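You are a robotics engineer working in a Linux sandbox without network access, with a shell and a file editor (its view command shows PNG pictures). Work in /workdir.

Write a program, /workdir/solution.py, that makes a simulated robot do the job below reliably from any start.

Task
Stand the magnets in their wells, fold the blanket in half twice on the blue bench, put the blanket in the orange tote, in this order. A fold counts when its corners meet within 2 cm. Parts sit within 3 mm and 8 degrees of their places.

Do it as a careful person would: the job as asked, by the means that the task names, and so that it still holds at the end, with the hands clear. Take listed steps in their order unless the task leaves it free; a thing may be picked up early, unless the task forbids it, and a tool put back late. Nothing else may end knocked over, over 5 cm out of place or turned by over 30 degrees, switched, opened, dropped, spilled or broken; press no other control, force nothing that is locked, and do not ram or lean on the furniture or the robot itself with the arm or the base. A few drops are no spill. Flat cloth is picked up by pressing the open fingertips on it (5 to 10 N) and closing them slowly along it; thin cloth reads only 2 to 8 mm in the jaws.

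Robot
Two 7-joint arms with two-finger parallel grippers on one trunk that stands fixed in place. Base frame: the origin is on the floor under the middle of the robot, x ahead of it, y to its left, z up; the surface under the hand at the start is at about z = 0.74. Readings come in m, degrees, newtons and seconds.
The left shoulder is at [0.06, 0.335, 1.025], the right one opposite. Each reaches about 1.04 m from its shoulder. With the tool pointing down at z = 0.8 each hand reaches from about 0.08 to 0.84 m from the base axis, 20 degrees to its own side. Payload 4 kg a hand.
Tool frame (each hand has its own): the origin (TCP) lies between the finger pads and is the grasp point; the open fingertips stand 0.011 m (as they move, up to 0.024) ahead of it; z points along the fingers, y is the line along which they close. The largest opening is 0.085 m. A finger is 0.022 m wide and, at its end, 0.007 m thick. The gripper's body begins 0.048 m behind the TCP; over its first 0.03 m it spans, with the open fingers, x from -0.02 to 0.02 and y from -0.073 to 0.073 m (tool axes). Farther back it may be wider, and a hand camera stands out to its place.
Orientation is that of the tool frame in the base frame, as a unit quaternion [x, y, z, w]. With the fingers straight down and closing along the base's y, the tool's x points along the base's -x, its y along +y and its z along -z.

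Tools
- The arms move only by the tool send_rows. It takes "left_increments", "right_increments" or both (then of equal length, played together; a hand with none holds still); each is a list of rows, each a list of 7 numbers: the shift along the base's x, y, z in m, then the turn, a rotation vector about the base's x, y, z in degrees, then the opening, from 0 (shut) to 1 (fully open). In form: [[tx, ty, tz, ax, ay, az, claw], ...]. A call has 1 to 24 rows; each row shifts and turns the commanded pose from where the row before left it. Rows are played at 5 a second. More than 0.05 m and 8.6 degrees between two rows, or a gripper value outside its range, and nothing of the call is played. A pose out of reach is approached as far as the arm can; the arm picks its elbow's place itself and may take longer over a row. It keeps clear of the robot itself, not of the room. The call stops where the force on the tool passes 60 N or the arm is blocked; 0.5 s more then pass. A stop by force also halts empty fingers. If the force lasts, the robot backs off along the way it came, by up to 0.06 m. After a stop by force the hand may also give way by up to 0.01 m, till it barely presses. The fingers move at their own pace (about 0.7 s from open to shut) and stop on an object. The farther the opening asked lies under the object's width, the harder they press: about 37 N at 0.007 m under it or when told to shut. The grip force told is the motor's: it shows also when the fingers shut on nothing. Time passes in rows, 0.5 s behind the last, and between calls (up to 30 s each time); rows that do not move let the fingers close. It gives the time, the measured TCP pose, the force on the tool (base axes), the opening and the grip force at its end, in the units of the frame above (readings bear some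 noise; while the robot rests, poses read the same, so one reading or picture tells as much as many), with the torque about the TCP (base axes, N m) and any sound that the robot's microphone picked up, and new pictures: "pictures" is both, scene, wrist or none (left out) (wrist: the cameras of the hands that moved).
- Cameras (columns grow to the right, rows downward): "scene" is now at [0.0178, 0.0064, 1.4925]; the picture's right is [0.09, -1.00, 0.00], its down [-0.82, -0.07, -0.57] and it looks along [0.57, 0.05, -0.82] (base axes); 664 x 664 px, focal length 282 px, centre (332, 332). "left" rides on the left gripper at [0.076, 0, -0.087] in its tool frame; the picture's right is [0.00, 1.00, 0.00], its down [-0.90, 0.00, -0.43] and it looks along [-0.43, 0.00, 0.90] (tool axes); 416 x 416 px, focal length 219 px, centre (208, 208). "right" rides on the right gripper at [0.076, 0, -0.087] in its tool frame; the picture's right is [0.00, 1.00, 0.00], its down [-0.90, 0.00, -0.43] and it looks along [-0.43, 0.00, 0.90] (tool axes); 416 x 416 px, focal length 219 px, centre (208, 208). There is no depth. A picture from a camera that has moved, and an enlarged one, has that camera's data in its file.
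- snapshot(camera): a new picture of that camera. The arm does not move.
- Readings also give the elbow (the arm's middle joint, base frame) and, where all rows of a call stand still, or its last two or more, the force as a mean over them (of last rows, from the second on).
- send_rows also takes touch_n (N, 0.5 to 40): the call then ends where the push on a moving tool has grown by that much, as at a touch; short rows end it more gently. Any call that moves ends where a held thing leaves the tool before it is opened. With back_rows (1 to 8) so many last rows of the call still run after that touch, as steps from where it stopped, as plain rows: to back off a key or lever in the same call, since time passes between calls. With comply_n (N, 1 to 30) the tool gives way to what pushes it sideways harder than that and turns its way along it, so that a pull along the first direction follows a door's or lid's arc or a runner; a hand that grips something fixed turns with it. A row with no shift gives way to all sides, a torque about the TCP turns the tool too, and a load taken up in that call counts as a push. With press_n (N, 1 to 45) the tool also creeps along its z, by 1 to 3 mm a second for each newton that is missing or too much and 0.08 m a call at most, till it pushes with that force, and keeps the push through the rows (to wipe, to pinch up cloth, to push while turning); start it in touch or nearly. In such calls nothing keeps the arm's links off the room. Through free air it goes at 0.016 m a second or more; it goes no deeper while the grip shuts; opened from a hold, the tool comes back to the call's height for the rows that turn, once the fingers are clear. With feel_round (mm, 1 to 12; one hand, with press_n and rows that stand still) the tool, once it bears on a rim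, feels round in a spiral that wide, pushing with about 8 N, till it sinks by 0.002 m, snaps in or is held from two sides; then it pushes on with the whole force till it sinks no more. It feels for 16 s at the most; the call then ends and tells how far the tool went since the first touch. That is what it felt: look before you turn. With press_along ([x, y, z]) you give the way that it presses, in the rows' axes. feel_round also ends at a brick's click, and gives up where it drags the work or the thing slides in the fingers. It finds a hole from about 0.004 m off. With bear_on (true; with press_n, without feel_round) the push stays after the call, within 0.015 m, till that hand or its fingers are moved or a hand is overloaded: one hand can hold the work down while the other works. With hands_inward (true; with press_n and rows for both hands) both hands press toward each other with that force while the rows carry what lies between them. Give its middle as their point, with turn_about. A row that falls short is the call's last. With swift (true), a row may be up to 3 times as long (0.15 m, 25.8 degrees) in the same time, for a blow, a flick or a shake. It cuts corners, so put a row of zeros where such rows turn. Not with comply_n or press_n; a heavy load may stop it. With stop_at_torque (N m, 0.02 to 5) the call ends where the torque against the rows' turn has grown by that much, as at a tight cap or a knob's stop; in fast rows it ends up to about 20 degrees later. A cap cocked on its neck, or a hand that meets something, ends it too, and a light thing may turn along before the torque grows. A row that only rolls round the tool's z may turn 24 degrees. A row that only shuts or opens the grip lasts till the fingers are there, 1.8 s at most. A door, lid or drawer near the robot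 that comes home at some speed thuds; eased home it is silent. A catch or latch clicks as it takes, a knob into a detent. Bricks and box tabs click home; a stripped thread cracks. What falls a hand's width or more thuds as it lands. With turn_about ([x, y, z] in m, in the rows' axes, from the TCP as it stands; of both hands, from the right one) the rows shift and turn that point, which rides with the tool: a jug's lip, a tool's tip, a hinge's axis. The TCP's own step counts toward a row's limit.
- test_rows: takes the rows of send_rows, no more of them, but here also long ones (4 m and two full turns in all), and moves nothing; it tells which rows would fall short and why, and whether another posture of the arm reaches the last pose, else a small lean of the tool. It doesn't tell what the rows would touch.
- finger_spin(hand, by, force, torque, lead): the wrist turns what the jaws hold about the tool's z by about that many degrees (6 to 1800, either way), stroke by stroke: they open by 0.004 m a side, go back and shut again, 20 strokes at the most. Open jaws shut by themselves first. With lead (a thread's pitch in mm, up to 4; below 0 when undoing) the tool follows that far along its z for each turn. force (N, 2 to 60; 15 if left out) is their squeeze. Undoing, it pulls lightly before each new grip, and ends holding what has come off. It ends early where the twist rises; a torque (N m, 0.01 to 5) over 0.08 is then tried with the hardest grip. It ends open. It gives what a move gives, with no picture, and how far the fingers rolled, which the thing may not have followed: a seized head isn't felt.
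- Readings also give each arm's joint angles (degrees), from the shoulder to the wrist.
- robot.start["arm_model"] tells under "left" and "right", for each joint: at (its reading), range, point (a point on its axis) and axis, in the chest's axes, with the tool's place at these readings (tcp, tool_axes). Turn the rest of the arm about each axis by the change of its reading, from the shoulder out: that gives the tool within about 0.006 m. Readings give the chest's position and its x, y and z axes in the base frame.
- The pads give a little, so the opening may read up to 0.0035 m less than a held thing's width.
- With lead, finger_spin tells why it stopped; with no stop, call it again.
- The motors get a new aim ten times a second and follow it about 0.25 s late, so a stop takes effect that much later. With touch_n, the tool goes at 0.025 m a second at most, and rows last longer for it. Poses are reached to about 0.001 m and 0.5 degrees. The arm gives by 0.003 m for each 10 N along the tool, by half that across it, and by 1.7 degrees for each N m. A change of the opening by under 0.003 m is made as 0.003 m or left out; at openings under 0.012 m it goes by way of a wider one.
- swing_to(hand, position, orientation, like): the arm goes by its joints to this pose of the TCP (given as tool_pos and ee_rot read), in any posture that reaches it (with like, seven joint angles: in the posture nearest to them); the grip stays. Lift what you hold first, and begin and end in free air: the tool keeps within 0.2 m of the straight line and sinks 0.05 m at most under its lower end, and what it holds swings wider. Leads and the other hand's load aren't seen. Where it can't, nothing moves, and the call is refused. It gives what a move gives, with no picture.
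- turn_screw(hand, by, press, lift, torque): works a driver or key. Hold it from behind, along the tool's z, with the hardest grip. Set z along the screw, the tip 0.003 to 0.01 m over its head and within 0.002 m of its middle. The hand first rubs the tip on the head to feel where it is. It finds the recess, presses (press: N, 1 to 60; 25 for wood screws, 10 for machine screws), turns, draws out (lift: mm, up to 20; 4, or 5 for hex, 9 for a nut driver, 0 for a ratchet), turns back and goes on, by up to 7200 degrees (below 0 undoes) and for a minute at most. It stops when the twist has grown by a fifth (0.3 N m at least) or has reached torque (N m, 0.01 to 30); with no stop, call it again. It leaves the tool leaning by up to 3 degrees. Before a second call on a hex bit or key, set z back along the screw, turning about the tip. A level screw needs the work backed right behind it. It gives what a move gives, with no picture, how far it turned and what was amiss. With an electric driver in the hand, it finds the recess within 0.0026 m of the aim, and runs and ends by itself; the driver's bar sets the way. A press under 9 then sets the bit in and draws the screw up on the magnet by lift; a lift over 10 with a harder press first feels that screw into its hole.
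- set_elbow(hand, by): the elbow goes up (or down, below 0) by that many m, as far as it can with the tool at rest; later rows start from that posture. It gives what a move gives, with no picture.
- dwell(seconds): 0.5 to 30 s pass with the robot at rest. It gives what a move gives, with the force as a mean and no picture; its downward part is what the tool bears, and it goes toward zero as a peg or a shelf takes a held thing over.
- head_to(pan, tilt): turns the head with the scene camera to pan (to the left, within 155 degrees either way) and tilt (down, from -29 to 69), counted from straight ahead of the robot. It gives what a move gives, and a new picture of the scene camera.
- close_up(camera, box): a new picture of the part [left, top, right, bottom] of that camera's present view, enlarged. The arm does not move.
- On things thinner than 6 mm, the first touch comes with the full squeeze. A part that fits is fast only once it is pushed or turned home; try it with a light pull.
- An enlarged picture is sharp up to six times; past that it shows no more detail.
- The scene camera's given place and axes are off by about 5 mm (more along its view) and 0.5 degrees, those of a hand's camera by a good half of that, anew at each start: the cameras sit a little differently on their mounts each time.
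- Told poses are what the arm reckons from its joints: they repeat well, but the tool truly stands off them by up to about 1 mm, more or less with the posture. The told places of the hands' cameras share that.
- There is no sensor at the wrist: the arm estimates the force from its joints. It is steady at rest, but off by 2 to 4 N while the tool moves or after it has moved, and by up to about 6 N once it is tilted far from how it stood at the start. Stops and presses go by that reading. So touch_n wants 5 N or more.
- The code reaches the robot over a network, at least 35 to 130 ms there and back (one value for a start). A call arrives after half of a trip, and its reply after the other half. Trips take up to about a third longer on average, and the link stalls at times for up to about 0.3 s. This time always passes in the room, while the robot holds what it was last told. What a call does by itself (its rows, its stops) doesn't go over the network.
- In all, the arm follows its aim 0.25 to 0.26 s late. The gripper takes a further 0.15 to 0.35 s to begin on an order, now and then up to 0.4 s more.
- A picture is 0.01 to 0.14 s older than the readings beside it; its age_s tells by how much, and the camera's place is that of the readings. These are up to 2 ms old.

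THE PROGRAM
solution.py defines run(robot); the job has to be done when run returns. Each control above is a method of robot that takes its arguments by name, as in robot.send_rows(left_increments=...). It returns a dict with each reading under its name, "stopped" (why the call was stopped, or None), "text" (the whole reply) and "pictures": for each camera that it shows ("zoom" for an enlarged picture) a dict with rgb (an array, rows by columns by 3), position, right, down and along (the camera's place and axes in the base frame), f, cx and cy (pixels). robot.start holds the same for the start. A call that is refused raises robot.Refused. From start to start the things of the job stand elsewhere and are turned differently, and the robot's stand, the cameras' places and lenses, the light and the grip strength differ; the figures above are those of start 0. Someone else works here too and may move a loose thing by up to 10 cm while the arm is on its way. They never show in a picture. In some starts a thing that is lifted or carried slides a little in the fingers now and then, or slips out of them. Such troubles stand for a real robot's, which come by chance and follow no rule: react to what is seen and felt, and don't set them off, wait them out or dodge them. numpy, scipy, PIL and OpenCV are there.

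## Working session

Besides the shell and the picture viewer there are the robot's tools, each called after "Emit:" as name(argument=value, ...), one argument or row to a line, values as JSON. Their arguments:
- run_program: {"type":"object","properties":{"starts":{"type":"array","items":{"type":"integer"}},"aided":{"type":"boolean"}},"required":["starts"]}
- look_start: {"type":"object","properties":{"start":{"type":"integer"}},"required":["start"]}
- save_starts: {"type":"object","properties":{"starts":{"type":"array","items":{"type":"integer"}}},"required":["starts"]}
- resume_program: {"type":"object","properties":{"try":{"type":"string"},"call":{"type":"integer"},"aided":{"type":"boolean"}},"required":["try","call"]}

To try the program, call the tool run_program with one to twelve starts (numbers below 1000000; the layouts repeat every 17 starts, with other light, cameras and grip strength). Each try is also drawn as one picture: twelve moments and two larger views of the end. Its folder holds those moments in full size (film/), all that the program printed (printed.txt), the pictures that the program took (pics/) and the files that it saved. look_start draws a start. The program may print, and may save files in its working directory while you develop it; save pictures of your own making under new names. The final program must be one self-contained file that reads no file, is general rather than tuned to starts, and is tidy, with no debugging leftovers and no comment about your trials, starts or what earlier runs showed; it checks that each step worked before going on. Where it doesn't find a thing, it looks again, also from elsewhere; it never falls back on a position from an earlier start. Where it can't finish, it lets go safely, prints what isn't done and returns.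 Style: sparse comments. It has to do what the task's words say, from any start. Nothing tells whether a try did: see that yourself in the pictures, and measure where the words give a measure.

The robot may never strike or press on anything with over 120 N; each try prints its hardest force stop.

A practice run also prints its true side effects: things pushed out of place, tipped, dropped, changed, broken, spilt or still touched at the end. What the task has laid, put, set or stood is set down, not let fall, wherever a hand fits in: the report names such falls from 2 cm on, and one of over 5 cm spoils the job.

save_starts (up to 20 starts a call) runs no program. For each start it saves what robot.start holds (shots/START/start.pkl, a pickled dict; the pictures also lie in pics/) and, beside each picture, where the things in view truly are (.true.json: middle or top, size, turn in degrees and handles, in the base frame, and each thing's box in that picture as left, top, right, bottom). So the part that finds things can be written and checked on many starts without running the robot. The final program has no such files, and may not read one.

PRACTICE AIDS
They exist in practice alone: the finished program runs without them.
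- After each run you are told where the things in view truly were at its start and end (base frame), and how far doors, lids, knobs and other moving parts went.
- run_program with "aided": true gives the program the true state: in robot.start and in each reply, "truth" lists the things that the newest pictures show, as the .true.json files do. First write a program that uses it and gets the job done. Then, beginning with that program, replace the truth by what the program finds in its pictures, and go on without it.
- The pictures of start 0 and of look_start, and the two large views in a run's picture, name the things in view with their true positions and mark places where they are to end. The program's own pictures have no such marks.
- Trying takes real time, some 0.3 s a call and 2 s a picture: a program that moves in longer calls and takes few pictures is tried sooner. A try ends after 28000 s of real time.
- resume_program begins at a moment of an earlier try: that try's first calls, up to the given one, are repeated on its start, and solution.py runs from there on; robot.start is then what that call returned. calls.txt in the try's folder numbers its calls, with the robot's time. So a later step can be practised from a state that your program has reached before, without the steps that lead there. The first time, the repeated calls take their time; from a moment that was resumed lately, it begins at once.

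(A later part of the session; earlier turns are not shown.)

```bash
cd /workdir && sed -n 690,725p dev/cloth.py; for s in 89 99 94 97; do echo == $s; grep '^##' runs/090_start$s/log.txt | grep -v -E 'TRUE|## *(room|shift|lifted|pinch|follow)' | sed -n '/STAGE magnets/,$p' | cut -c1-170 | head -48; done
```

```text
            holders = [h for h in HANDS if arms.holds(h) and arms.tip(h)[2] > TOP + 0.1]
            if len(holders) != 1:
                raise
            self.lay_roughly(*holders)
        else:
            self.lay_down(stations, whereabouts)

    def find(self):
        """The outline of the whole blanket."""
        for size in (0.5, 0.6, 0.6):
            try:
                outline = self.inspect(self.whereabouts)
            except Setback:
                self.expect(survey_bench(self.arms, self.bench.tote).heap, size)
                continue
            centre, sides, turn = cv2.minAreaRect(outline.rim[:, :2].astype(np.float32))
            hidden = (~outline.view.unscreened(outline.rim)).mean()
            print('found', hidden, sides)
            self.whereabouts = Frame(np.r_[centre, TOP], turn).box(*(np.array(sides) + 0.06 + 0.3 * hidden))
            if hidden < 0.1 + 2 * (size - 0.5):
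                return outline
        raise Setback('got no clear view of the blanket')

    def flat_corners(self, outline):
        """The corners, those of the surer end first, if the blanket lies flat; else None.

        The end that trailed last is sure. The other may then be tucked in, for it drops open when it hangs.
        """
        _, sides, turn = cv2.minAreaRect(outline.rim[:, :2].astype(np.float32))
        f = Frame(np.tile(outline.centre, (2, 1)), turn + 90 * (sides[0] < sides[1]) + np.array([0, 180]))
        if abs(np.sort(sides) - (SHORT, LONG)).max() > 0.065:
            return None
        corners, strays = outline.corners(f.az[self.layout.astride(f, SHORT)[1].argmin()])
        trailed = abs(f.ahead[0] @ self.drawn) > 0.8
        doubts = corners[0] @ self.drawn if trailed else [outline.roughness(*corners[:, end]) for end in (0, 1)]
        corners = corners[:, np.argsort(doubts)]
== 89
## STAGE magnets 170.9
## rough [(34.8, 'left', 45.60021386993577), (111.9, 'right', -44.39978613006423)]
## found 0.0 (0.17761112749576569, 0.29504823684692383)
## tail (0.04808990875287761, -0.02733193753528761) 3.3366187253775053 True 0.09497597275941728 [-71.0632  35.       0.    ]
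## stretch 0.5091571353396547
## flap [(array([0.234, 0.246]), True, 0.495), (array([ 0.093, -0.127]), True, 0.229), (array([0.234, 0.246]), True, 0.495), (array([ 0.093, -0.127]), True, 0.229), (arra
## shed 0.38504540745591553 {'left': array([  0.4564,  -0.5244,   1.0423, -65.2403,  65.    ,   0.    ]), 'right': array([ 0.4639, -0.6034,  0.8293, 50.4333, 30.    ,  0.
## stretch 0.35416804370767807
## SETBACK the blanket slipped out 259.8
## SETBACK a hand did not get to its place 270.9
## SETBACK a hand did not get to its place 273.2
## SETBACK a hand did not get to its place 275.3
## SETBACK a hand did not get to its place 277.3
## SETBACK a hand did not get to its place 279.6
## SETBACK a hand did not get to its place 281.6
## SETBACK a hand did not get to its place 283.7
## SETBACK a hand did not get to its place 285.7
## SETBACK a hand did not get to its place 287.5
## SETBACK could not get hold of an edge 287.5
## found 0.0 (0.16652339696884155, 0.24077026546001434)
## tail (0.11842449826701942, -0.0717721344429267) 27.931688573037675 True 0.02756786374111744 [-61.4681  40.       0.    ]
## stretch 0.38253314216335355
## tail (0.08796815328505223, -0.02201947883507093) 15.485394694336492 True 0.0 [61.0856 10.      0.    ]
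## stretch 0.4634839713941334
## tail (-0.02325207406804724, 0.04627644325838577) 6.066260974799164 False 0.12919896003834797 [-68.3335  40.       0.    ]
## stretch 0.5631270872273682
## flap [(array([0.153, 0.094]), True, 0.39), (array([ 0.105, -0.058]), True, 0.282), (array([0.286, 0.27 ]), True, 0.542), (array([ 0.105, -0.058]), True, 0.282), (array
## flap [(array([0.153, 0.094]), True, 0.39), (array([ 0.105, -0.058]), True, 0.282), (array([0.285, 0.269]), True, 0.541), (array([ 0.105, -0.058]), True, 0.282), (array
## flap [(array([0.153, 0.094]), True, 0.39), (array([ 0.105, -0.057]), True, 0.283), (array([0.286, 0.27 ]), True, 0.542), (array([ 0.105, -0.058]), True, 0.282), (array
## tail (-0.0012825805187328004, -0.03325871471082086) 23.93231565291734 False 0.052788635360326 [-65.4675  30.       0.    ]
## stretch 0.5584434156677389
## flap [(array([0.128, 0.087]), True, 0.392), (array([0.128, 0.087]), True, 0.392), (array([0.128, 0.087]), True, 0.392), (array([ 0.107, -0.052]), True, 0.285), (array(
## shed 0.6449570750184688 {'left': array([  0.5052,  -0.4974,   1.1955, -61.8569,  70.    ,   0.    ]), 'right': array([ 0.4474, -0.6208,  0.8293, 49.8956, 30.    ,  0. 
## stretch 0.4105686032701385
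## STAGE rough 520.2
## found 0.0 (0.33516862988471985, 0.46456921100616455)
## size [ -9.1747 -62.805 ] [-18.6737 -66.683 ] [1.5632 0.9428 9.7895 1.0627] [1.9226 1.551  7.7272 1.7067] [0.12780319, 0.35286865] [ 0.5439 -0.1621  0.8463 -0.5165  0.3
## hem 0.355 0.029 0.49 0.032 True -42.28877691240059 [ 0.4327 -0.2829  0.74  ]
## spreading [30.0, 25.2, 1217.6]
## hem 0.475 0.04 1.22 0.049 False 45.656673906823386 [ 0.4798 -0.5616  0.74  ]
## STAGE spread 558.6
## Traceback (most recent call last):
== 99
## STAGE magnets 164.7
## rough [(7.7, 'left', 7.402151638111576), (1.0, 'right', -0.09784836188842405)]
## found 0.0 (0.31164973974227905, 0.1667707860469818)
## tail (0.158469138759542, -0.018099226615402024) 11.635796529307555 True 0.021985370909167745 [56.5379 40.      0.    ]
## stretch 0.5864697230627433
## flap [(array([ 0.185, -0.175]), False, 0.471), (array([ 0.142, -0.031]), True, 0.348), (array([ 0.185, -0.175]), False, 0.471), (array([ 0.143, -0.031]), True, 0.348),
## flap [(array([ 0.162, -0.173]), False, 0.475), (array([ 0.161, -0.169]), False, 0.471), (array([ 0.162, -0.173]), False, 0.475), (array([ 0.134, -0.031]), True, 0.352)
## shed 0.380830248528781 {'left': array([  0.6971,   0.4356,   0.8303, -80.1449,  10.    ,   0.    ]), 'right': array([ 0.6556,  0.3225,  1.1538, 47.8283, 65.    ,  0.  
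## stretch 0.4136086035778497
## STAGE rough 281.1
## found 0.0 (0.44761767983436584, 0.3628401756286621)
## hem 0.355 0.065 1.01 0.042 False 84.1710278660793 [ 0.5842 -0.0635  0.74  ]
## spreading [8.9, 16.2, 43.3, 37.5, 6.6, 13.1]
## hem 0.475 0.033 0.18 0.025 True -184.0518049423557 [0.7453 0.1387 0.74  ]
## spreading [4.9, 15.2, 3.1]
## STAGE spread 319.2
## found 0.0 (0.4793950319290161, 0.3020614981651306)
## size [-6.4745  2.5803] [-54.6346 -60.8188] [1.4869 1.6083 0.8024 0.7752] [5.1942 2.5845 2.4712 1.7866] [0.02379735, 0.29310593] [ 0.4233  0.2712  0.8915  0.2885  0.432
## hem 0.475 0.004 0.28 0.015 False -87.77710096070942 [0.6631 0.2818 0.74  ]
## spreading [13.0, 9.3, 11.2]
## hem 0.355 0.058 0.07 0.046 True 1.1703041950183177 [0.4301 0.12   0.74  ]
## spreading [12.7, 33.4, 9.8]
## hem 0.475 0.0 0.84 0.024 False -267.2172182042214 [ 0.6723 -0.0169  0.74  ]
## spreading [6.0, 17.4, 15.0, 14.9, 3.8, 15.6]
## hem 0.355 0.062 0.81 0.028 True -177.30141905507483 [0.9032 0.1433 0.74  ]
## SETBACK the arms would meet 323.9
## found 0.0 (0.4811759293079376, 0.3018670082092285)
## size [-5.0953  2.0945] [-54.2872 -60.6554] [1.8269 1.6393 0.8728 0.8308] [6.3003 3.334  3.0506 1.5076] [0.016080119, 0.26620558] [ 0.4224  0.2716  0.892   0.289   0.43
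## hem 0.475 0.007 0.23 0.032 False -87.77710891420847 [0.6627 0.2812 0.74  ]
## spreading [13.0, 9.2, 11.2]
## hem 0.355 0.056 0.05 0.026 True 1.0239886179162738 [0.4298 0.1221 0.74  ]
## spreading [12.7, 33.2, 9.8]
## hem 0.475 0.0 0.77 0.03 False -267.2621923647016 [ 0.6717 -0.0163  0.74  ]
## spreading [5.9, 17.4, 15.0, 14.9, 4.0, 15.5]
## hem 0.355 0.059 0.75 0.018 True -177.40998905951164 [0.903  0.1446 0.74  ]
## SETBACK the arms would meet 330.0
## found 0.0 (0.48045921325683594, 0.3018670082092285)
## size [-5.3164  2.7285] [-54.3988 -60.4538] [1.6384 1.3103 0.8538 0.7598] [6.0207 3.3997 2.8973 2.1355] [0.024692873, 0.28174546] [ 0.4229  0.2715  0.8923  0.289   0.43
## hem 0.475 0.006 0.28 0.026 False -87.89002820591847 [0.6627 0.281  0.74  ]
## spreading [13.0, 9.2, 11.2]
## hem 0.355 0.056 0.08 0.036 True 1.2984511703402717 [0.4308 0.1206 0.74  ]
## spreading [12.7, 33.2, 9.8]
## hem 0.475 0.0 0.78 0.033 False -267.27213406399653 [ 0.6733 -0.0163  0.74  ]
## spreading [6.0, 17.5, 15.1, 15.1, 3.8, 15.7]
## hem 0.355 0.061 0.76 0.036 True -177.4170969181696 [0.9038 0.1455 0.74  ]
## STAGE spread 374.7
## found 0.0 (0.4829999804496765, 0.30000001192092896)
## size [-4.1903 -4.32  ] [-57.9924 -55.6046] [1.2918 1.1713 1.5    3.2737] [5.882  4.6264 6.314  7.7991] [0.10050459, 0.19335625] [ 0.7953 -0.0447  0.7953  0.4262  0.498
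== 94
## STAGE magnets 243.7
## rough [(0.1, 'left', 0.12974540153672365), (0.9, 'right', -7.370254598463276)]
## found 0.0 (0.17934955656528473, 0.315458208322525)
## tail (0.06605052941061623, -0.07103282530123563) -9.059533506206826 False 0.0 [-53.9298  15.       0.    ]
## stretch 0.44324214891180086
## tail (0.13566907908275957, -0.07740125085602619) -3.6303415495358173 False 0.0 [26.4994 10.      0.    ]
## stretch 0.44056586731925446
## tail (0.16705557386705544, 0.03586540197289998) 16.598028426408497 False 0.052888517086121065 [-28.2722  30.       0.    ]
## stretch 0.39047689482072906
## tail (0.06469568054952711, -0.012081716465409223) -15.111384770386051 True 0.0 [15.0184 10.      0.    ]
## stretch 0.4691523038983534
## tail (0.08548822943501891, 0.08165861459557512) 13.863090167770018 False 0.0038286325366346237 [-31.0072  20.       0.    ]
## stretch 0.4858074084080889
## tail (0.03464763592694635, -0.03885717445296488) -2.1458093102058804 True 0.0 [27.9839 10.      0.    ]
## tail (0.03970155586916619, -0.03318271764052439) -5.051559765698784 True 0.0 [25.0782 10.      0.    ]
## stretch 0.5055303794560938
## flap [(array([0.156, 0.083]), True, 0.353), (array([0.156, 0.083]), True, 0.353), (array([0.156, 0.083]), True, 0.353), (array([ 0.123, -0.118]), True, 0.208), (array(
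## shed 0.06356608545331652 {'left': array([  0.5223,  -0.2889,   1.1593, -53.4642,  50.    ,   0.    ]), 'right': array([ 0.5563, -0.4068,  0.8299, 76.0837, 30.    ,  0.
## stretch 0.397893027941816
## STAGE rough 529.6
## found 0.0 (0.4660778343677521, 0.35186251997947693)
## size [-36.6579 -64.2026] [  0.7991 -18.9575] [ 1.2749 19.657   1.6913  1.9886] [ 2.6146 11.3187  1.998  14.3626] [0.11631818, 1.4824953] [ 0.2835  0.1134  0.2808 -0.32
## hem 0.475 0.078 0.94 0.101 False -182.89197228161314 [ 0.6259 -0.1038  0.74  ]
## spreading [3.2, 10.8, 3.0]
## hem 0.355 0.005 0.51 0.019 False -92.86640902186184 [0.4607 0.1039 0.74  ]
## spreading [7.2, 14.9, 16.0, 11.8, 10.3, 17.9]
## hem 0.355 -0.011 0.62 0.235 False -0.8419874828677933 [ 0.2841 -0.0706  0.74  ]
## hem 0.475 0.109 0.62 0.235 True -0.8419874828677933 [ 0.2841 -0.0706  0.74  ]
## Traceback (most recent call last):
== 97
## STAGE magnets 149.3
## rough [(2.5, 'left', 7.631113349435452), (0.3, 'right', 0.13111334943545216)]
## found 0.0 (0.3325953185558319, 0.15756751596927643)
## tail (0.20823517645195136, -0.04590195551757057) 17.68222753671003 False 0.230786848335136 [32.8133 40.      0.    ]
## stretch 0.3213761414984084
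## tail (0.15844337585597415, 0.08873182855206464) -30.809655961440434 True 0.012400036456257847 [-45.6785  15.       0.    ]
## stretch 0.3781641658652963
## tail (0.1566970400238084, 0.02528375128218422) -14.03763340883831 True 0.010923347829825767 [31.0935 35.      0.    ]
## stretch 0.43860342030552046
## tail (0.12873385902189582, 0.005500998530631065) 12.54458111316477 False 0.0 [-17.3243  10.       0.    ]
## stretch 0.4283532747812443
## tail (0.05141322091022541, 0.02233933887276916) -10.58959847155463 False 0.015546463906223641 [34.5415 15.      0.    ]
## stretch 0.5501600349954627
## flap [(array([ 0.153, -0.066]), True, 0.36), (array([0.074, 0.08 ]), True, 0.285), (array([ 0.282, -0.257]), True, 0.523), (array([0.074, 0.08 ]), True, 0.285), (array
## shed 0.08536722380071668 {'left': array([  0.6088,   0.3758,   0.8299, -91.8246,  25.    ,   0.    ]), 'right': array([ 0.5726,  0.2558,  1.1666, 49.0578, 50.    ,  0.
## stretch 0.3954904309180819
## STAGE rough 379.6
## found 0.0 (0.24039188027381897, 0.5022681355476379)
## hem 0.355 0.085 0.93 0.044 True 89.84120316648523 [ 0.5175 -0.0998  0.74  ]
## spreading [6.3, 13.6, 16.4, 12.7, 6.2, 13.3]
## STAGE spread 424.5
## found 0.006269592476489028 (0.3004119098186493, 0.4700847864151001)
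## size [-56.0054   5.7824] [ -51.5266 -110.3236] [1.729  2.1122 1.3695 2.2817] [ 3.6553  0.4416 16.7049 13.6886] [0.15863848, 0.9456032] [ 0.4068  0.2887  0.8179  0.2079
## hem 0.355 0.067 0.45 0.049 True -11.594111897950256 [0.38   0.1461 0.74  ]
## spreading [11.3, 9.1, 11.6]
## hem 0.475 0.022 0.65 0.097 True 85.3200944952597 [ 0.5758 -0.017   0.74  ]
## spreading [3.8, 12.0, 11.9, 8.6, 2.4, 12.2]
## hem 0.355 0.083 1.81 0.151 True -180.80369494376987 [0.8185 0.1213 0.74  ]
## STAGE spread 461.9
## found 0.0 (0.4759407341480255, 0.3009795844554901)
## size [-17.35    -2.0355] [-82.1893 -52.6722] [1.8671 1.426  1.001  3.3084] [ 4.0606 11.2268  2.0463  8.5026] [0.23008895, 1.2103128] [ 0.817   0.2683  0.3598  0.2488  
## hem 0.475 0.004 1.08 0.019 False -265.02878545140004 [ 0.5921 -0.0287  0.74  ]
## spreading [3.9, 13.1, 11.3, 9.0, 2.6, 12.6]
## hem 0.355 0.085 0.68 0.054 True -179.0929316524145 [0.8223 0.1286 0.74  ]
## spreading [83.1, 96.8, 82.6]
## hem 0.475 0.032 1.41 0.06 False -87.65261225121787 [0.5947 0.2585 0.74  ]
## spreading [11.1, 7.3, 9.5]
## STAGE spread 497.6
## found 0.0 (0.30223461985588074, 0.4728234112262726)
## size [-7.6064 -9.026 ] [-60.9967 -58.5752] [1.6292 1.2745 2.4287 2.0219] [7.0767 8.6913 9.4271 6.1929] [0.11555481, 0.31138837] [ 0.662   0.3812  0.7141 -0.0833  0.369
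## hem 0.355 0.08 0.31 0.036 True -85.2482100613271 [0.5186 0.3698 0.74  ]
## spreading [17.8, 22.5, 17.1]
## hem 0.475 0.011 0.09 0.059 False 5.787743548442023 [0.402  0.1254 0.74  ]
## spreading [9.4, 4.2, 8.2]
## hem 0.355 0.074 1.05 0.015 True -265.42066171204345 [ 0.5641 -0.0983  0.74  ]
## spreading [7.7, 14.8, 16.6, 13.3, 7.5, 14.9]
## hem 0.475 0.012 1.02 0.055 False -174.05329790573253 [0.6795 0.1471 0.74  ]
## STAGE spread 537.3
```

```bash
cd /workdir && cat dev/dbg.py dev/t30.py var.sh build.sh; for d in runs/090_start*; do echo $d $(grep -h -o 'STAGE [a-z]* [0-9]*' $d/log.txt | sed 's/STAGE //' | tr '\n' ','); done
```

```text
import time as _time, traceback as _tb, builtins as _bi, json as _json
np.set_printoptions(precision=4, suppress=True, linewidth=220, legacy='1.25')
_LOG = open('log.txt', 'w', buffering=1)
def print(*a):
    _LOG.write('## ' + ' '.join(map(str, a)) + '\n')
    if a[0] in ('size', 'follow', 'pinch', 'stretch', 'tail', 'flap', 'found') and _SPY and 'blanket' in _SPY[0].truth:
        c = _SPY[0].corners(); d = [int(1000 * norm(c[i] - c[j])) for i, j in ((0, 1), (1, 2), (2, 3), (3, 0), (0, 2), (1, 3))]
        rel = np.round(1000 * (c - c.mean(0))).astype(int).tolist() if max(d) < 80 else np.round(1000 * (c - [0, 0, TOP])).astype(int).tolist()
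        _LOG.write(f'##      TRUE {d} {rel} top {_SPY[0].truth["blanket"]["top_z"]}\n')
_SPY = []

class Spy:
    def __init__(s, robot):
        _SPY.append(s); s.r = robot; s.start = robot.start; s.Refused = robot.Refused; s.n = 0; s.truth = {}; s.note(robot.start); s.t0 = _time.time(); s.last = None; s.cap = 1e9; s.t = 0
    def note(s, r):
        for t in r.get('truth') or []: s.truth[t['name']] = t
    def corners(s): return np.array(s.truth['blanket']['own_corners'])
    def __getattr__(s, name):
        def f(**k):
            if s.t > s.cap: raise TimeoutError('cap')
            r = getattr(s.r, name)(**k); s.n += 1; s.note(r); s.t = r.get('time') or s.t
            who = '<'.join(x.name for x in _tb.extract_stack()[::-1] if x.name not in ('f', 'call', 'play', 'glide', 'go', '<module>', 'run', '_run_code', '_run_module_as_main', '_run_module_code', 'run_path', '<listcomp>', '<dictcomp>'))
            who = '<'.join(who.split('<')[:5])
            line = f'[{s.n}] {name} {who} t={r.get("time")} real={_time.time()-s.t0:.0f} {"+".join(r.get("pictures") or {})}'
            if 'time' in r:
                for h in HANDS:
                    if h + '_increments' in k or k.get('hand') == h:
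                        tip = np.array(r[h + '_tool_pos']) + Rotation.from_quat(r[h + '_ee_rot']).apply([0, 0, TIP])
                        line += f' | {h[0]} {tip} F{r[h+"_ft_force"]} gap {r[h+"_finger_gap"]} g{r[h+"_grasp_force"]} q{np.round(r[h+"_joint angles"]).astype(int)}'
            _LOG.write(line + '\n')
            for l in r['text'].split('\n'):
                if not l.startswith(('left_', 'right_', 'time', 'chest', 'head pan', 'left joints', 'right joints', 'taken', 'stops so far')): _LOG.write('     > ' + l[:200] + '\n')
            if 'blanket' in s.truth and s.truth['blanket']['own_corners'] != s.last:
                s.last = s.truth['blanket']['own_corners']
                _LOG.write(f'     c {s.last} open {s.truth["blanket"]["lies_open"]} top {s.truth["blanket"]["top_z"]}\n')
            return r
        return f

_run = run
_measure = Blanket.measure
def _m(self, f, length, width, z=TOP + 0.002):
    self.whereabouts = f.box(length + 0.08, width + 0.08)
    _inspect = self.inspect
    def insp(points, z=TOP + 0.002):
        o = _inspect(points, z)
        if width < 0.2:
            for a in (-1, 1):
                self.arms.enlarge(o.view, Frame(f(a * length / 2), f.az).box(0.05, width + 0.04))
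        return o
    self.inspect = insp
    try:
        return _measure(self, f, length, width, z)
    finally:
        del self.inspect
Blanket.measure = _m
def run(robot):
    robot = Spy(robot); robot.cap = KKK
    try:
        _run(robot)
    except Exception:
        print(_tb.format_exc())
        robot.cap = 1e9
        robot.snapshot(camera='scene')
#!/bin/sh
sed "s/KKK/$2/" $1 > /tmp/var.py && ./build.sh /tmp/var.py; date
#!/bin/sh
cat dev/core.py dev/room.py dev/magnets.py dev/cloth.py dev/main.py dev/dbg.py dev/resume.py ${1:-dev/t1.py} > solution.py && python3 -m py_compile solution.py
runs/090_start100 magnets 160,rough 259,spread 308,flat 313,half 347,quarter 397,done 444,
runs/090_start85 magnets 394,rough 511,spread 552,flat 557,
runs/090_start86 magnets 238,rough 352,spread 388,spread 427,flat 438,half 470,quarter 518,
runs/090_start87 magnets 154,rough 254,spread 289,spread 339,flat 343,half 377,quarter 428,done 473,
runs/090_start88 magnets 216,rough 384,spread 421,flat 425,half 456,quarter 517,
runs/090_start89 magnets 170,rough 520,spread 558,
runs/090_start90
runs/090_start91 magnets 209,rough 343,spread 383,flat 386,half 420,quarter 480,done 524,
runs/090_start92 magnets 195,rough 386,spread 428,flat 433,half 466,quarter 519,
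runs/090_start94 magnets 243,rough 529,
runs/090_start97 magnets 149,rough 379,spread 424,spread 461,spread 497,spread 537,
runs/090_start99 magnets 164,rough 281,spread 319,spread 374,spread 415,
```

```bash
cd /workdir && sed -n 725,745p dev/cloth.py; grep -n -i -E 'stopped|force' runs/090_start89/log.txt | grep -v '^.*\[[0-9]*\] ' | cut -c1-220 | head -20; n=$(grep -n 'SETBACK the blanket slipped out 259' runs/090_start89/log.txt | cut -d: -f1); sed -n "$((n-12)),$((n+22))p" runs/090_start89/log.txt | cut -c1-330; cat dev/off.py | head -60
```

```text
        corners = corners[:, np.argsort(doubts)]
        lengths, widths = norm(corners[:, 0] - corners[:, 1]) - LONG, norm(corners[0] - corners[1]) - SHORT
        blunt = norm(outline.rim - corners[..., None, :]).min(-1) * outline.view.unscreened(corners)
        print('size', 1000 * lengths, 1000 * widths, 1000 * strays, 1000 * blunt.ravel(), [outline.roughness(*corners[:, end]) for end in (0, 1)], corners[..., :2].ravel())
        if (lengths.max() > 0.015 or lengths.min() < (-0.065 if trailed else -0.012) or (abs(widths) > (0.012, 0.025)).any()
                or blunt[:, 0].max() > 0.009 or strays[2:].max() > 0.005):
            return None
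        corners[:, 1] = corners[:, 0] + LONG * unit(corners[:, 1] - corners[:, 0])
        return corners

    def spreads(self, outline):
        """Plans for drawing the blanket out again, best first; not by the edge that was held last, which may hide a tuck."""
        plans = [(blemish, self.layout.plan_spread(ends, *size)) for blemish, ends, *size in outline.hems(self.drawn)
                 if line(*ends).ahead @ self.drawn > -0.7]
        return [plan[1:] for _, plan in sorted(plans, key=lambda p: p[0] + p[1][0] / 15) if plan[0] < 40]

    def unfold(self, afresh):
        """Works on the blanket, by how it looks, until it lies flat; gives its corners."""
        spreads = failures = 0
        for round_ in range(20):
            try:
27:     > stopped in row 5 (right hand): the force on the tool changed by as much as was asked; the commanded pose now lies on the row's line, as far along as the tool got
31:     > stopped in row 5 (right hand): the force on the tool changed by as much as was asked; the commanded pose now lies on the row's line, as far along as the tool got
35:     > stopped in row 9 (right hand): the force on the tool changed by as much as was asked; the commanded pose now lies on the row's line, as far along as the tool got
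57:     > stopped in row 5 (right hand): the force on the tool changed by as much as was asked; the commanded pose now lies on the row's line, as far along as the tool got
61:     > stopped in row 4 (right hand): the force on the tool changed by as much as was asked; the commanded pose now lies on the row's line, as far along as the tool got
65:     > stopped in row 8 (right hand): the force on the tool changed by as much as was asked; the commanded pose now lies on the row's line, as far along as the tool got
87:     > stopped in row 5 (right hand): the force on the tool changed by as much as was asked; the commanded pose now lies on the row's line, as far along as the tool got
91:     > stopped in row 5 (right hand): the force on the tool changed by as much as was asked; the commanded pose now lies on the row's line, as far along as the tool got
95:     > stopped in row 9 (right hand): the force on the tool changed by as much as was asked; the commanded pose now lies on the row's line, as far along as the tool got
117:     > stopped in row 5 (right hand): the force on the tool changed by as much as was asked; the commanded pose now lies on the row's line, as far along as the tool got
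121:     > stopped in row 5 (right hand): the force on the tool changed by as much as was asked; the commanded pose now lies on the row's line, as far along as the tool got
125:     > stopped in row 9 (right hand): the force on the tool changed by as much as was asked; the commanded pose now lies on the row's line, as far along as the tool got
147:     > stopped in row 5 (right hand): the force on the tool changed by as much as was asked; the commanded pose now lies on the row's line, as far along as the tool got
151:     > stopped in row 5 (right hand): the force on the tool changed by as much as was asked; the commanded pose now lies on the row's line, as far along as the tool got
155:     > stopped in row 9 (right hand): the force on the tool changed by as much as was asked; the commanded pose now lies on the row's line, as far along as the tool got
215:     > stopped in row 9 (right hand): the force on the tool changed by as much as was asked; the commanded pose now lies on the row's line, as far along as the tool got
254:     > stopped in row 4 (left hand): the force on the tool changed by as much as was asked; the commanded pose now lies on the row's line, as far along as the tool got
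257:     > stopped in row 3 (right hand): the force on the tool changed by as much as was asked; the commanded pose now lies on the row's line, as far along as the tool got
260:     > stopped in row 3 (left hand): the held thing left the tool; the commanded pose is now the measured one
328:     > stopped in row 14 (right hand): the force on the tool passed its limit at 88 N (the readings are from after the stop); the commanded pose is now the measured one
     c [[0.434, -0.373, 0.741], [0.724, -0.519, 0.765], [0.683, -0.526, 1.169], [0.494, -0.345, 1.118]] open 0.13 top 1.169
[125] send_rows stretch<holds_edge<lay_roughly<unfold<fold_and_store t=256.6 real=631  | l [ 0.4967 -0.342   1.1393] F[2.5, -1.1, -0.4] gap 0.0029 g4.9 q[50 30 -9 75  3 15  1] | r [ 0.6982 -0.5403  1.1391] F[-2.3, -1.1, 0.9] gap 0.0025 g31.8 q[-20  38 -39  49  55  85 114]
     > stopped in row 4 (left hand): the force on the tool changed by as much as was asked; the commanded pose now lies on the row's line, as far along as the tool got
     c [[0.478, -0.352, 0.741], [0.62, -0.456, 0.767], [0.703, -0.547, 1.168], [0.478, -0.326, 1.114]] open 0.1 top 1.168
[126] send_rows stretch<holds_edge<lay_roughly<unfold<fold_and_store t=258.4 real=640  | l [ 0.4853 -0.3317  1.14  ] F[1.6, -0.5, -1.4] gap 0.0025 g3.7 q[50 28 -9 78  4 14  1] | r [ 0.7093 -0.5511  1.1392] F[-1.2, -1.4, -0.9] gap 0.0025 g31.5 q[-20  39 -38  46  55  85 116]
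     > stopped in row 3 (right hand): the force on the tool changed by as much as was asked; the commanded pose now lies on the row's line, as far along as the tool got
     c [[0.525, -0.344, 0.741], [0.632, -0.439, 0.778], [0.714, -0.557, 1.168], [0.483, -0.343, 1.113]] open 0.1 top 1.168
[127] send_rows stretch<holds_edge<lay_roughly<unfold<fold_and_store t=259.8 real=648  | l [ 0.4706 -0.3172  1.1402] F[1.5, 0.6, 0.3] gap 0.0 g25.5 q[51 26 -8 83  4 12  0] | r [ 0.7234 -0.5652  1.1394] F[-1.6, 0.0, -1.3] gap 0.0025 g31.6 q[-19  42 -37  40  56  86 119]
     > stopped in row 3 (left hand): the held thing left the tool; the commanded pose is now the measured one
     c [[0.577, -0.514, 0.741], [0.718, -0.521, 0.742], [0.728, -0.571, 1.169], [0.736, -0.611, 0.823]] open 0.11 top 1.169
## stretch 0.35416804370767807
##      TRUE [141, 430, 348, 203, 457, 122] [[577, -514, 1], [718, -521, 2], [728, -571, 429], [736, -611, 83]] top 1.169
## SETBACK the blanket slipped out 259.8
[128] send_rows grip<withdraw<take_tail<lay_roughly<unfold t=261.6 real=655  | l [ 0.4705 -0.3173  1.1402] F[1.6, 0.6, 0.3] gap 0.0853 g0.0 q[51 26 -8 83  4 12  0]
     c [[0.577, -0.53, 0.741], [0.718, -0.522, 0.741], [0.728, -0.571, 1.169], [0.733, -0.608, 0.822]] open 0.11 top 1.169
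[129] send_rows withdraw<take_tail<lay_roughly<unfold<fold_and_store t=265.5 real=671  | l [0.5537 0.255  1.0597] F[-1.8, 0.3, 0.2] gap 0.0853 g0.1 q[25  7 20 98 -5 50  6]
     c [[0.577, -0.53, 0.741], [0.718, -0.522, 0.741], [0.728, -0.571, 1.169], [0.734, -0.609, 0.822]] open 0.11 top 1.169
[130] send_rows take_tail<lay_roughly<unfold<fold_and_store t=267.2 real=680  | r [ 0.7231 -0.5654  1.1521] F[-0.2, 0.5, 0.5] gap 0.0025 g31.5 q[ -8  55 -31   2  57 105 131]
     > right hand out of reach, approached as far as the arm can: row 3 (row 3: joint 4 at its end (1 is at the shoulder); short by 0.006 m and 3.0 degrees)
     c [[0.576, -0.529, 0.741], [0.708, -0.515, 0.744], [0.728, -0.575, 1.181], [0.73, -0.604, 0.834]] open 0.1 top 1.181
[131] send_rows take_tail<lay_roughly<unfold<fold_and_store t=270.9 real=699  | r [ 0.6294 -0.1531  1.1633] F[0.1, -1.3, -1.2] gap 0.0025 g31.9 q[ 25  44 -28  23  48 113 122]
     c [[0.721, -0.291, 0.741], [0.617, -0.234, 0.742], [0.644, -0.157, 1.19], [0.651, -0.119, 0.845]] open 0.1 top 1.19
## SETBACK a hand did not get to its place 270.9
[132] send_rows take_tail<lay_roughly<unfold<fold_and_store t=272.2 real=704  | r [ 0.6302 -0.1532  1.1666] F[0.0, 0.6, -0.3] gap 0.0025 g31.1 q[ 28  48 -18  12  42 118 126]
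     > right hand out of reach, approached as far as the arm can: row 2 (row 2: joint 6 at its end (1 is at the shoulder); short by 0.005 m and 4.0 degrees)
     c [[0.721, -0.291, 0.741], [0.62, -0.234, 0.745], [0.645, -0.158, 1.193], [0.647, -0.123, 0.848]] open 0.1 top 1.193
[133] send_rows take_tail<lay_roughly<unfold<fold_and_store t=273.2 real=707  | r [ 0.6302 -0.1532  1.1668] F[0.0, 0.7, -0.3] gap 0.0025 g31.8 q[ 28  47 -18  12  42 118 126]
     c [[0.721, -0.291, 0.741], [0.62, -0.234, 0.745], [0.644, -0.158, 1.193], [0.639, -0.117, 0.849]] open 0.1 top 1.193
## SETBACK a hand did not get to its place 273.2
[134] send_rows take_tail<lay_roughly<unfold<fold_and_store t=274.3 real=712  | r [ 0.6291 -0.1533  1.1677] F[0.3, -2.3, -0.7] gap 0.0025 g31.7 q[ 30  48   6  10  21 118 128]
     > right hand out of reach, approached as far as the arm can: row 2 (row 2: joint 6 at its end (1 is at the shoulder); short by 0.006 m and 4.0 degrees)
     c [[0.721, -0.291, 0.741], [0.622, -0.235, 0.746], [0.644, -0.158, 1.194], [0.643, -0.123, 0.849]] open 0.1 top 1.194
[135] send_rows take_tail<lay_roughly<unfold<fold_and_store t=275.3 real=715  | r [ 0.6291 -0.1535  1.1674] F[0.2, -2.3, -0.7] gap 0.0025 g32.1 q[ 30  48   6  10  21 118 128]
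     c [[0.721, -0.291, 0.741], [0.621, -0.235, 0.746], [0.644, -0.159, 1.194], [0.638, -0.118, 0.849]] open 0.1 top 1.194
## SETBACK a hand did not get to its place 275.3
import sys, json, time, pickle, glob
exec(''.join(open(f'/workdir/dev/{f}.py').read() for f in ('core','room','magnets','cloth')))
from PIL import Image
np.set_printoptions(precision=4,suppress=True,linewidth=200,legacy='1.25')
def start(s): return pickle.load(open(f'/workdir/shots/{s}/start.pkl','rb'))
def truth(s,cam='scene'):
    d=json.load(open(f'/workdir/shots/{s}/pics/000_{cam}.true.json')); return d if isinstance(d,list) else d['things']
def load(png):
    d=json.load(open(png[:-4]+'.json')); d['rgb']=np.array(Image.open(png).convert('RGB')); return d
def balanced(p): return View(p, View(p).white_balance())
def tool_of(p, hand='right'):
    S=start(0); q=S['pictures'][hand]; R0=Rotation.from_quat(S[hand+'_ee_rot']).as_matrix()
    A0=np.array([q['right'],q['down'],q['along']]); A=np.array([p['right'],p['down'],p['along']])
    R=A.T@A0@R0; off=R0.T@(np.array(q['position'])-S[hand+'_tool_pos'])
    return np.array(p['position'])-R@off, Rotation.from_matrix(R)
def calibrated(run, hand='right'):
    fs=sorted(glob.glob(f'{run}/pics/*_{hand}.png'))[1:]
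    gain=View(load(fs[0])).white_balance(); sh=[]
    for f in fs:
        p=load(f); x=View(p).mount_error(*tool_of(p,hand),0.0852)
        if x is not None: sh.append(x)
    return fs,gain,np.array(sh)
```

```bash
cd /workdir && sed -n 318,334p runs/090_start89/log.txt | cut -c1-330; echo; grep -c 'passed its limit' runs/0[6-9]*_start*/log.txt | grep -v ':0'; grep -h -B1 'passed its limit' runs/0[6-9]*_start*/log.txt | cut -c1-260; echo; n=$(grep -n 'SETBACK the arms would meet' runs/090_start100/log.txt | head -1| cut -d: -f1); sed -n "$((n-14)),$((n+3))p" runs/090_start100/log.txt | cut -c1-250;  n=$(grep -n 'SETBACK the arms would meet' runs/090_start99/log.txt | head -1| cut -d: -f1); sed -n "$((n-3)),$((n+3))p" runs/090_start99/log.txt | cut -c1-250; cat dev/chk3.py | head -40; sed -n '/^class Bench/,$p' dev/room.py
```

```text
     > right hand out of reach, approached as far as the arm can: row 2 (row 2: joint 6 at its end (1 is at the shoulder); short by 0.006 m and 4.0 degrees)
     c [[0.721, -0.291, 0.741], [0.62, -0.237, 0.747], [0.637, -0.166, 1.194], [0.639, -0.126, 0.85]] open 0.09 top 1.194
[147] send_rows take_tail<lay_roughly<unfold<fold_and_store t=287.5 real=757  | r [ 0.6232 -0.1578  1.1681] F[0.8, -0.4, 0.9] gap 0.0025 g31.8 q[ 32  46  28  14   0 117 126]
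     c [[0.721, -0.291, 0.741], [0.62, -0.236, 0.747], [0.637, -0.166, 1.194], [0.639, -0.125, 0.85]] open 0.09 top 1.194
## SETBACK a hand did not get to its place 287.5
## SETBACK could not get hold of an edge 287.5
[148] send_rows put_down<unfold<fold_and_store t=288.5 real=760  | r [ 0.6222 -0.1588  1.1676] F[0.2, -1.1, 0.6] gap 0.0025 g31.6 q[ 32  45  28  14   0 117 124]
     > right hand out of reach, approached as far as the arm can: row 2 (row 2: joint 6 at its end (1 is at the shoulder); short by 0.005 m and 4.0 degrees)
     c [[0.721, -0.291, 0.741], [0.619, -0.237, 0.747], [0.635, -0.167, 1.193], [0.64, -0.127, 0.85]] open 0.09 top 1.193
[149] send_rows put_down<unfold<fold_and_store t=292.5 real=788  | r [ 0.6251 -0.2264  0.7548] F[0.0, -1.7, 6.1] gap 0.0029 g31.7 q[ 27  62  21  59  -4  73 120]
     > stopped in row 14 (right hand): the force on the tool passed its limit at 88 N (the readings are from after the stop); the commanded pose is now the measured one
     c [[0.733, -0.275, 0.741], [0.536, -0.254, 0.741], [0.644, -0.237, 0.775], [0.648, -0.26, 0.742]] open 0.14 top 0.797
[150] send_rows grip<let_go<put_down<unfold<fold_and_store t=294.5 real=799  | l [0.5537 0.254  1.0604] F[0.0, 1.5, 0.0] gap 0.0781 g0.0 q[25  7 20 98 -5 50  5] | r [ 0.6249 -0.2271  0.7552] F[-0.9, 0.5, 0.5] gap 0.0785 g0.1 q[ 26  62  21  59  -4  73 120]
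     c [[0.758, -0.249, 0.741], [0.56, -0.231, 0.741], [0.647, -0.265, 0.774], [0.673, -0.236, 0.742]] open 0.15 top 0.798
## room 0.29865013002046337
[151] send_rows rise<let_go<put_down<unfold<fold_and_store t=296.1 real=806  | r [ 0.625  -0.2264  0.8399] F[0.0, 1.7, -0.4] gap 0.0785 g0.0 q[ 26  56  20  55  -2  82 120]
     c [[0.758, -0.249, 0.741], [0.56, -0.231, 0.741], [0.644, -0.272, 0.769], [0.673, -0.235, 0.742]] open 0.15 top 0.798

runs/060_start4/log.txt:1
runs/060_start9/log.txt:1
runs/069_start53/log.txt:1
runs/090_start89/log.txt:1
[28] send_rows carry<take_flap<hold_short_edge t=78.6 real=240  | l [ 0.6685 -0.1307  1.0214] F[1.7, -5.4, -2.6] gap 0.0016 g29.0 q[38 34  1 78 -1 24  0] | r [ 0.8714 -0.6737  1.0269] F[-14.7, 6.5, 4.7] gap 0.0024 g3.9 q[-25  46  -4  66  17   8 -14]
     > stopped in row 15 (right hand): the force on the tool passed its limit at 80 N (the readings are from after the stop); the commanded pose is now the measured one
--
[28] send_rows carry<take_flap<hold_short_edge t=83.6 real=267  | l [0.5763 0.2285 0.8676] F[2.0, -3.2, 2.6] gap 0.0021 g42.7 q[ 14  25   3 115  -6  15   7] | r [ 0.5469 -0.2894  0.8197] F[0.7, 6.2, 0.9] gap 0.0024 g42.8 q[  6  30   1 112  -2  23   2]
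     > stopped in row 21 (left hand): the force on the tool passed its limit at 65 N (the readings are from after the stop); the commanded pose is now the measured one
--
[20] send_rows slide t=213.4 real=131  | l [0.6191 0.1333 0.7931] F[1.5, -2.4, -2.3] gap 0.0039 g29.8 q[  7  53 -25  70  22  61  56] | r [0.4859 0.1531 0.7721] F[1.2, 1.9, 2.7] gap 0.0147 g0.0 q[ -1  70 -55 107 -28 -14  14]
     > stopped in row 4 (right hand): the force on the tool passed its limit at 65 N (the readings are from after the stop); the commanded pose is now the measured one
--
[149] send_rows put_down<unfold<fold_and_store t=292.5 real=788  | r [ 0.6251 -0.2264  0.7548] F[0.0, -1.7, 6.1] gap 0.0029 g31.7 q[ 27  62  21  59  -4  73 120]
     > stopped in row 14 (right hand): the force on the tool passed its limit at 88 N (the readings are from after the stop); the commanded pose is now the measured one

## STAGE rough 259.1
[115] send_rows reach<view_at<overlook<inspect<find t=262.4 real=637 right+left | l [0.5484 0.1742 1.1701] F[-0.6, 0.9, 0.3] gap 0.0853 g0.0 q[  1  16 -18  65  -1  83  18] | r [ 0.5593 -0.3634  1.0602] F[-0.1, 1.5, -1.2] gap 0.0853 g0.0 q[-18   8 -16
## shift left None [0.9896 1.     0.9929]
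## found 0.0 (0.4599289894104004, 0.3541143238544464)
##      TRUE [343, 396, 349, 368, 567, 458] [[750, -134, 1], [415, -56, 1], [438, 339, 30], [770, 234, 5]] top 0.77
## size [-60.6698 -36.2717] [ -2.1768 -14.3494] [ 1.5407  4.3557  2.1174 10.2959] [ 0.963   5.7105  1.0313 13.897 ] [0.37612787, 0.38391322] [ 0.7812  0.2757  0.7556 -0.1378  0.4345  0.3408  0.4173 -0.0976]
##      TRUE [343, 396, 349, 368, 567, 458] [[750, -134, 1], [415, -56, 1], [438, 339, 30], [770, 234, 5]] top 0.77
## hem 0.355 0.031 1.63 0.109 False 81.62364568985788 [ 0.5896 -0.1144  0.74  ]
## spreading [9.2, 15.3, 48.9, 40.8, 7.3, 12.7]
## hem 0.475 0.054 0.01 0.04 True -183.93889927765156 [0.765  0.0744 0.74  ]
## spreading [5.6, 16.2, 3.5]
## hem 0.355 0.005 1.29 0.052 False -100.13352382687916 [0.6084 0.3179 0.74  ]
## spreading [26.3, 51.7, 24.3]
## hem 0.355 0.082 1.25 0.246 False -4.370548394827097 [0.4312 0.2077 0.74  ]
## SETBACK the arms would meet 262.4
[116] send_rows grip<let_go<put_down<unfold<fold_and_store t=267.1 real=646  | l [0.5486 0.1742 1.17  ] F[-0.6, 0.8, 0.2] gap 0.0784 g0.0 q[  1  16 -18  65  -1  83  18] | r [ 0.5595 -0.3632  1.0597] F[-0.1, 1.6, -1.2] gap 0.0784 g0.1 q[-18   8 -16  9
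[117] send_rows reach<view_at<overlook<inspect<find t=268.4 real=648 right+left | l [0.5317 0.1541 1.1697] F[-0.4, 1.0, 1.0] gap 0.0853 g0.0 q[  3  14 -19  66   0  83  18] | r [ 0.5596 -0.3631  1.0597] F[0.8, 1.3, -0.5] gap 0.0853 g0.0 q[-18   8 -16 
## shift left None [0.9896 1.     0.9929]
## hem 0.475 0.0 0.84 0.024 False -267.2172182042214 [ 0.6723 -0.0169  0.74  ]
## spreading [6.0, 17.4, 15.0, 14.9, 3.8, 15.6]
## hem 0.355 0.062 0.81 0.028 True -177.30141905507483 [0.9032 0.1433 0.74  ]
## SETBACK the arms would meet 323.9
[142] send_rows grip<let_go<put_down<unfold<fold_and_store t=328.3 real=904  | l [0.5715 0.2151 1.2046] F[-0.9, 1.6, 0.2] gap 0.0779 g0.0 q[-18  16 -36  63   2  81  17] | r [ 0.5594 -0.3546  1.059 ] F[0.1, -0.9, 0.5] gap 0.0779 g0.0 q[ 8  8 14 97 -4 
[143] send_rows reach<view_at<overlook<inspect<find t=330.0 real=907 right+left | l [0.5984 0.1752 1.1701] F[-1.8, -0.2, 0.3] gap 0.0847 g0.1 q[ -7  26 -37  54  12  87  10] | r [ 0.5591 -0.3546  1.0601] F[0.3, -1.0, 0.9] gap 0.0851 g0.1 q[ 8  7 13 98
## shift left None [0.9879 1.     0.9957]
exec(open('/workdir/dev/off.py').read()); exec(open('/workdir/dev/resume.py').read())
np.set_printoptions(precision=3,suppress=True,linewidth=200,legacy='1.25')
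class R: start={}
def setup(s):
    T={t['name']:t for t in truth(s%17)}['tote']
    arms,bench=resumed(R,T['centre'][:2],wrap(T['yaw']+90.0)); return arms,bench
if __name__=='__main__':
  for f,s in (('062_start0/pics/084_left',0),('062_start0/pics/101_left',0),('062_start15/pics/064_left',15),('060_start15/pics/084_left',15),('060_start2/pics/077_left',2)):
    arms,bench=setup(s); b=Blanket(arms,bench,0.0275); print('==',f)
    o=Outline(balanced(load('runs/'+f+'.png')),bench,bench.tote(0,0.4))
    print('hidden',(~o.view.unscreened(o.rim)).mean())
    try: print(b.flat_corners(o))
    except Setback as e: print(e)
    for bl,*hem in o.hems():
        t=time.time(); p=b.layout.plan_spread(*hem); print('  blemish',bl,'cost',p[0],'%.1fs'%(time.time()-t), bench.tote.local(p[3].mean(0)))
  for s in (2,3,4,15,1,7,9):
    arms,bench=setup(s); tote=bench.tote
    for name,pts in (('tote',tote.shifted(0,RIM).box(0.42,0.3)),('heap',Frame(tote(0.03,0.42),tote.az).box(0.4,0.4)),('rough',Frame(tote(0,0.4),tote.az).box(SHORT+.06,LONG+.06)),('sheet',Frame(tote(0.06,0.33),tote.az).box(LONG+.06,SHORT+.06)),('half',Frame(tote(-0.06,0.33),tote.az).box(LONG/2+.08,SHORT+.08)),('packet',Frame(tote(-0.06,0.27),tote.az).box(LONG/2+.08,SHORT/2+.08))):
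        t=time.time(); o={h:sightings(h,pts) for h in HANDS}; h=min(o,key=lambda h:o[h][1].min()); q=o[h][0][o[h][1].argmin()]
        x,y,z=axes(q); rays=pts-(q[:3]+0.076*x-0.111*z); d=rays@(0.9*z-0.43*x); a,b_=screened(rays@y/d,rays@(-0.9*x-0.43*z)/d)
        print(s,name,h,'cost %.1f'%o[h][1].min(),'up %.2f'%(q[2]-TOP),'back %.2f'%apart(q[:3],pts.mean(0)),'turn %d tilt %d'%(wrap(q[3]-outward(h,pts.mean(0))),q[4]),'strain %.1f'%strain(h,q),'out %.2f shade %.2f/%d'%(a.max(),b_.max(),(b_>0).sum()),'%.2fs'%(time.time()-t))
class Bench:
    """A map of the blue bench: its near edge, the blanket's place, and the room round that."""
    CELL, RADIUS = 0.005, 0.9

    def __init__(self, views, centre, tote):
        self.tote = tote
        self.cells = cells = grid(at(centre, TOP), self.RADIUS, self.CELL)
        blue = ndimage.binary_opening(np.any([v.sample(v.pale_blue(), cells) > 0.5 for v in views], 0), iterations=2)
        if not blue.any():
            raise Setback('the bench is not in view')
        ring = rings(ndimage.binary_closing(blue, iterations=4))[0]
        hull = filled(cv2.convexHull(ring), blue)
        yellow = np.any([v.sample(v.yellow(), cells) > 0.5 for v in views], 0) & hull & ~blue
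        heap = next(iter(rings(ndimage.binary_opening(yellow, iterations=2))), None)
        if heap is None:
            raise Setback('the blanket is not in view')
        heap = filled(heap, blue)
        self.heap = cells[heap].mean(0)
        free = (blue | ndimage.binary_dilation(heap, iterations=4)) & hull
        free = ~ndimage.binary_opening(~free, iterations=2, border_value=1) | (tote.outside(cells) < 0.03) & hull
        self.space = self.CELL * (ndimage.distance_transform_edt(free) - ndimage.distance_transform_edt(~free) - 2)
        self.clutter = self.CELL * ndimage.distance_transform_edt(~ndimage.binary_opening(hull & ~free, iterations=3))
        self.front = self.near_edge(ring)
        self.ahead = self.front.ahead
        self.depth = self.front.local(cells[hull])[0].max()
        spots = cells[::3, ::3].reshape(-1, 3)
        self.spots = spots[(self.room(spots) > 0.012) & (norm(spots - self.heap) < 0.55)]
        self.middle = self.spots[self.room(self.spots).argmax()]

    def near_edge(self, ring):
        rim = self.cells[ring[:, 1], ring[:, 0]]
        corners = cv2.approxPolyDP(cv2.convexHull(ring), 3, True)[:, 0]
        corners = self.cells[corners[:, 1], corners[:, 0]]
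        sides = [line(a, b) for a, b in zip(corners, np.roll(corners, 1, 0))]
        sides = [Frame(f.origin, f.az + 180 * (f.local(self.heap)[0] < 0)) for f in sides]
        f = max(sides, key=lambda f: (f.origin @ f.ahead > 0) * (abs(f.local(rim)[0]) < 0.015).sum())
        ahead, left = f.local(rim[abs(f.local(rim)[0]) < 0.02])
        slope, offset = np.polyfit(left, ahead, 1)
        return Frame(f(offset + 2 * self.CELL), wrap(f.az - math.degrees(slope)))

    def read(self, field, points):
        index = (points[..., :2] - self.cells[0, 0, :2]) / self.CELL
        values = ndimage.map_coordinates(field, index.reshape(-1, 2).T, order=1, mode='nearest')
        return values.reshape(index.shape[:-1])

    def room(self, points):
        """How far points lie from anything that is not free bench."""
        return np.minimum(self.read(self.space, points), self.tote.outside(points))

    def crowding(self, points):
        """A cost for cloth that is drawn along close by the tote or other things."""
        return (np.maximum(0.07 - np.minimum(self.read(self.clutter, points), self.tote.outside(points)), 0).max(0) / 0.025) ** 2

    def headroom(self, centres, radii):
        """How far some balls keep from what stands on the bench and from the wall behind it."""
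        outside = self.tote.outside(centres)
        floor = np.where(abs(outside) < 0.7 * radii + 0.004, RIM + 0.004, (outside < 0) * 0.008)
        wall = self.depth - 0.05 - self.front.local(centres)[0]
        floor = np.where(self.read(self.clutter, centres) < radii + 0.01, np.where(wall < 0.22, 0.3, 0.13), floor)
        return (np.minimum(centres[..., 2] - TOP - floor, wall) - radii).min(-1)

    def edge(self, margin):
        """Frames along the near edge that have free bench to both sides."""
        along = self.front.local(self.heap)[1] + np.arange(-0.5, 0.5, 0.01)[:, None]
        room = np.min([self.room(self.front(a, along + s * margin)) for a in (0.04, 0.14, 0.24) for s in (-1, 0, 1)], 0)
        along = along[room >= min(room.max(), 0.004)]
        return Frame(self.front(0, along), np.full(len(along), self.front.az))


def line(left, right):
    return Frame((left + right) / 2, heading(left - right) - 90)


def survey_bench(arms, tote):
    """Maps the bench from the head and both hands; the head turns for more views if need be."""
    reply = arms.reach({}, pictures='both')
    views = [arms.look(camera, reply) for camera in ('scene', *HANDS)]
    for turn in (35, -35, 0):
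        with contextlib.suppress(Setback):
            bench = Bench(views, arms.focus, tote)
            arms.focus = bench.middle
            return bench
        views.append(arms.look('scene', arms.call('head_to', pan=float(heading(tote.origin)) + turn, tilt=50)))
    raise Setback('the blanket was not found on the blue bench')
```

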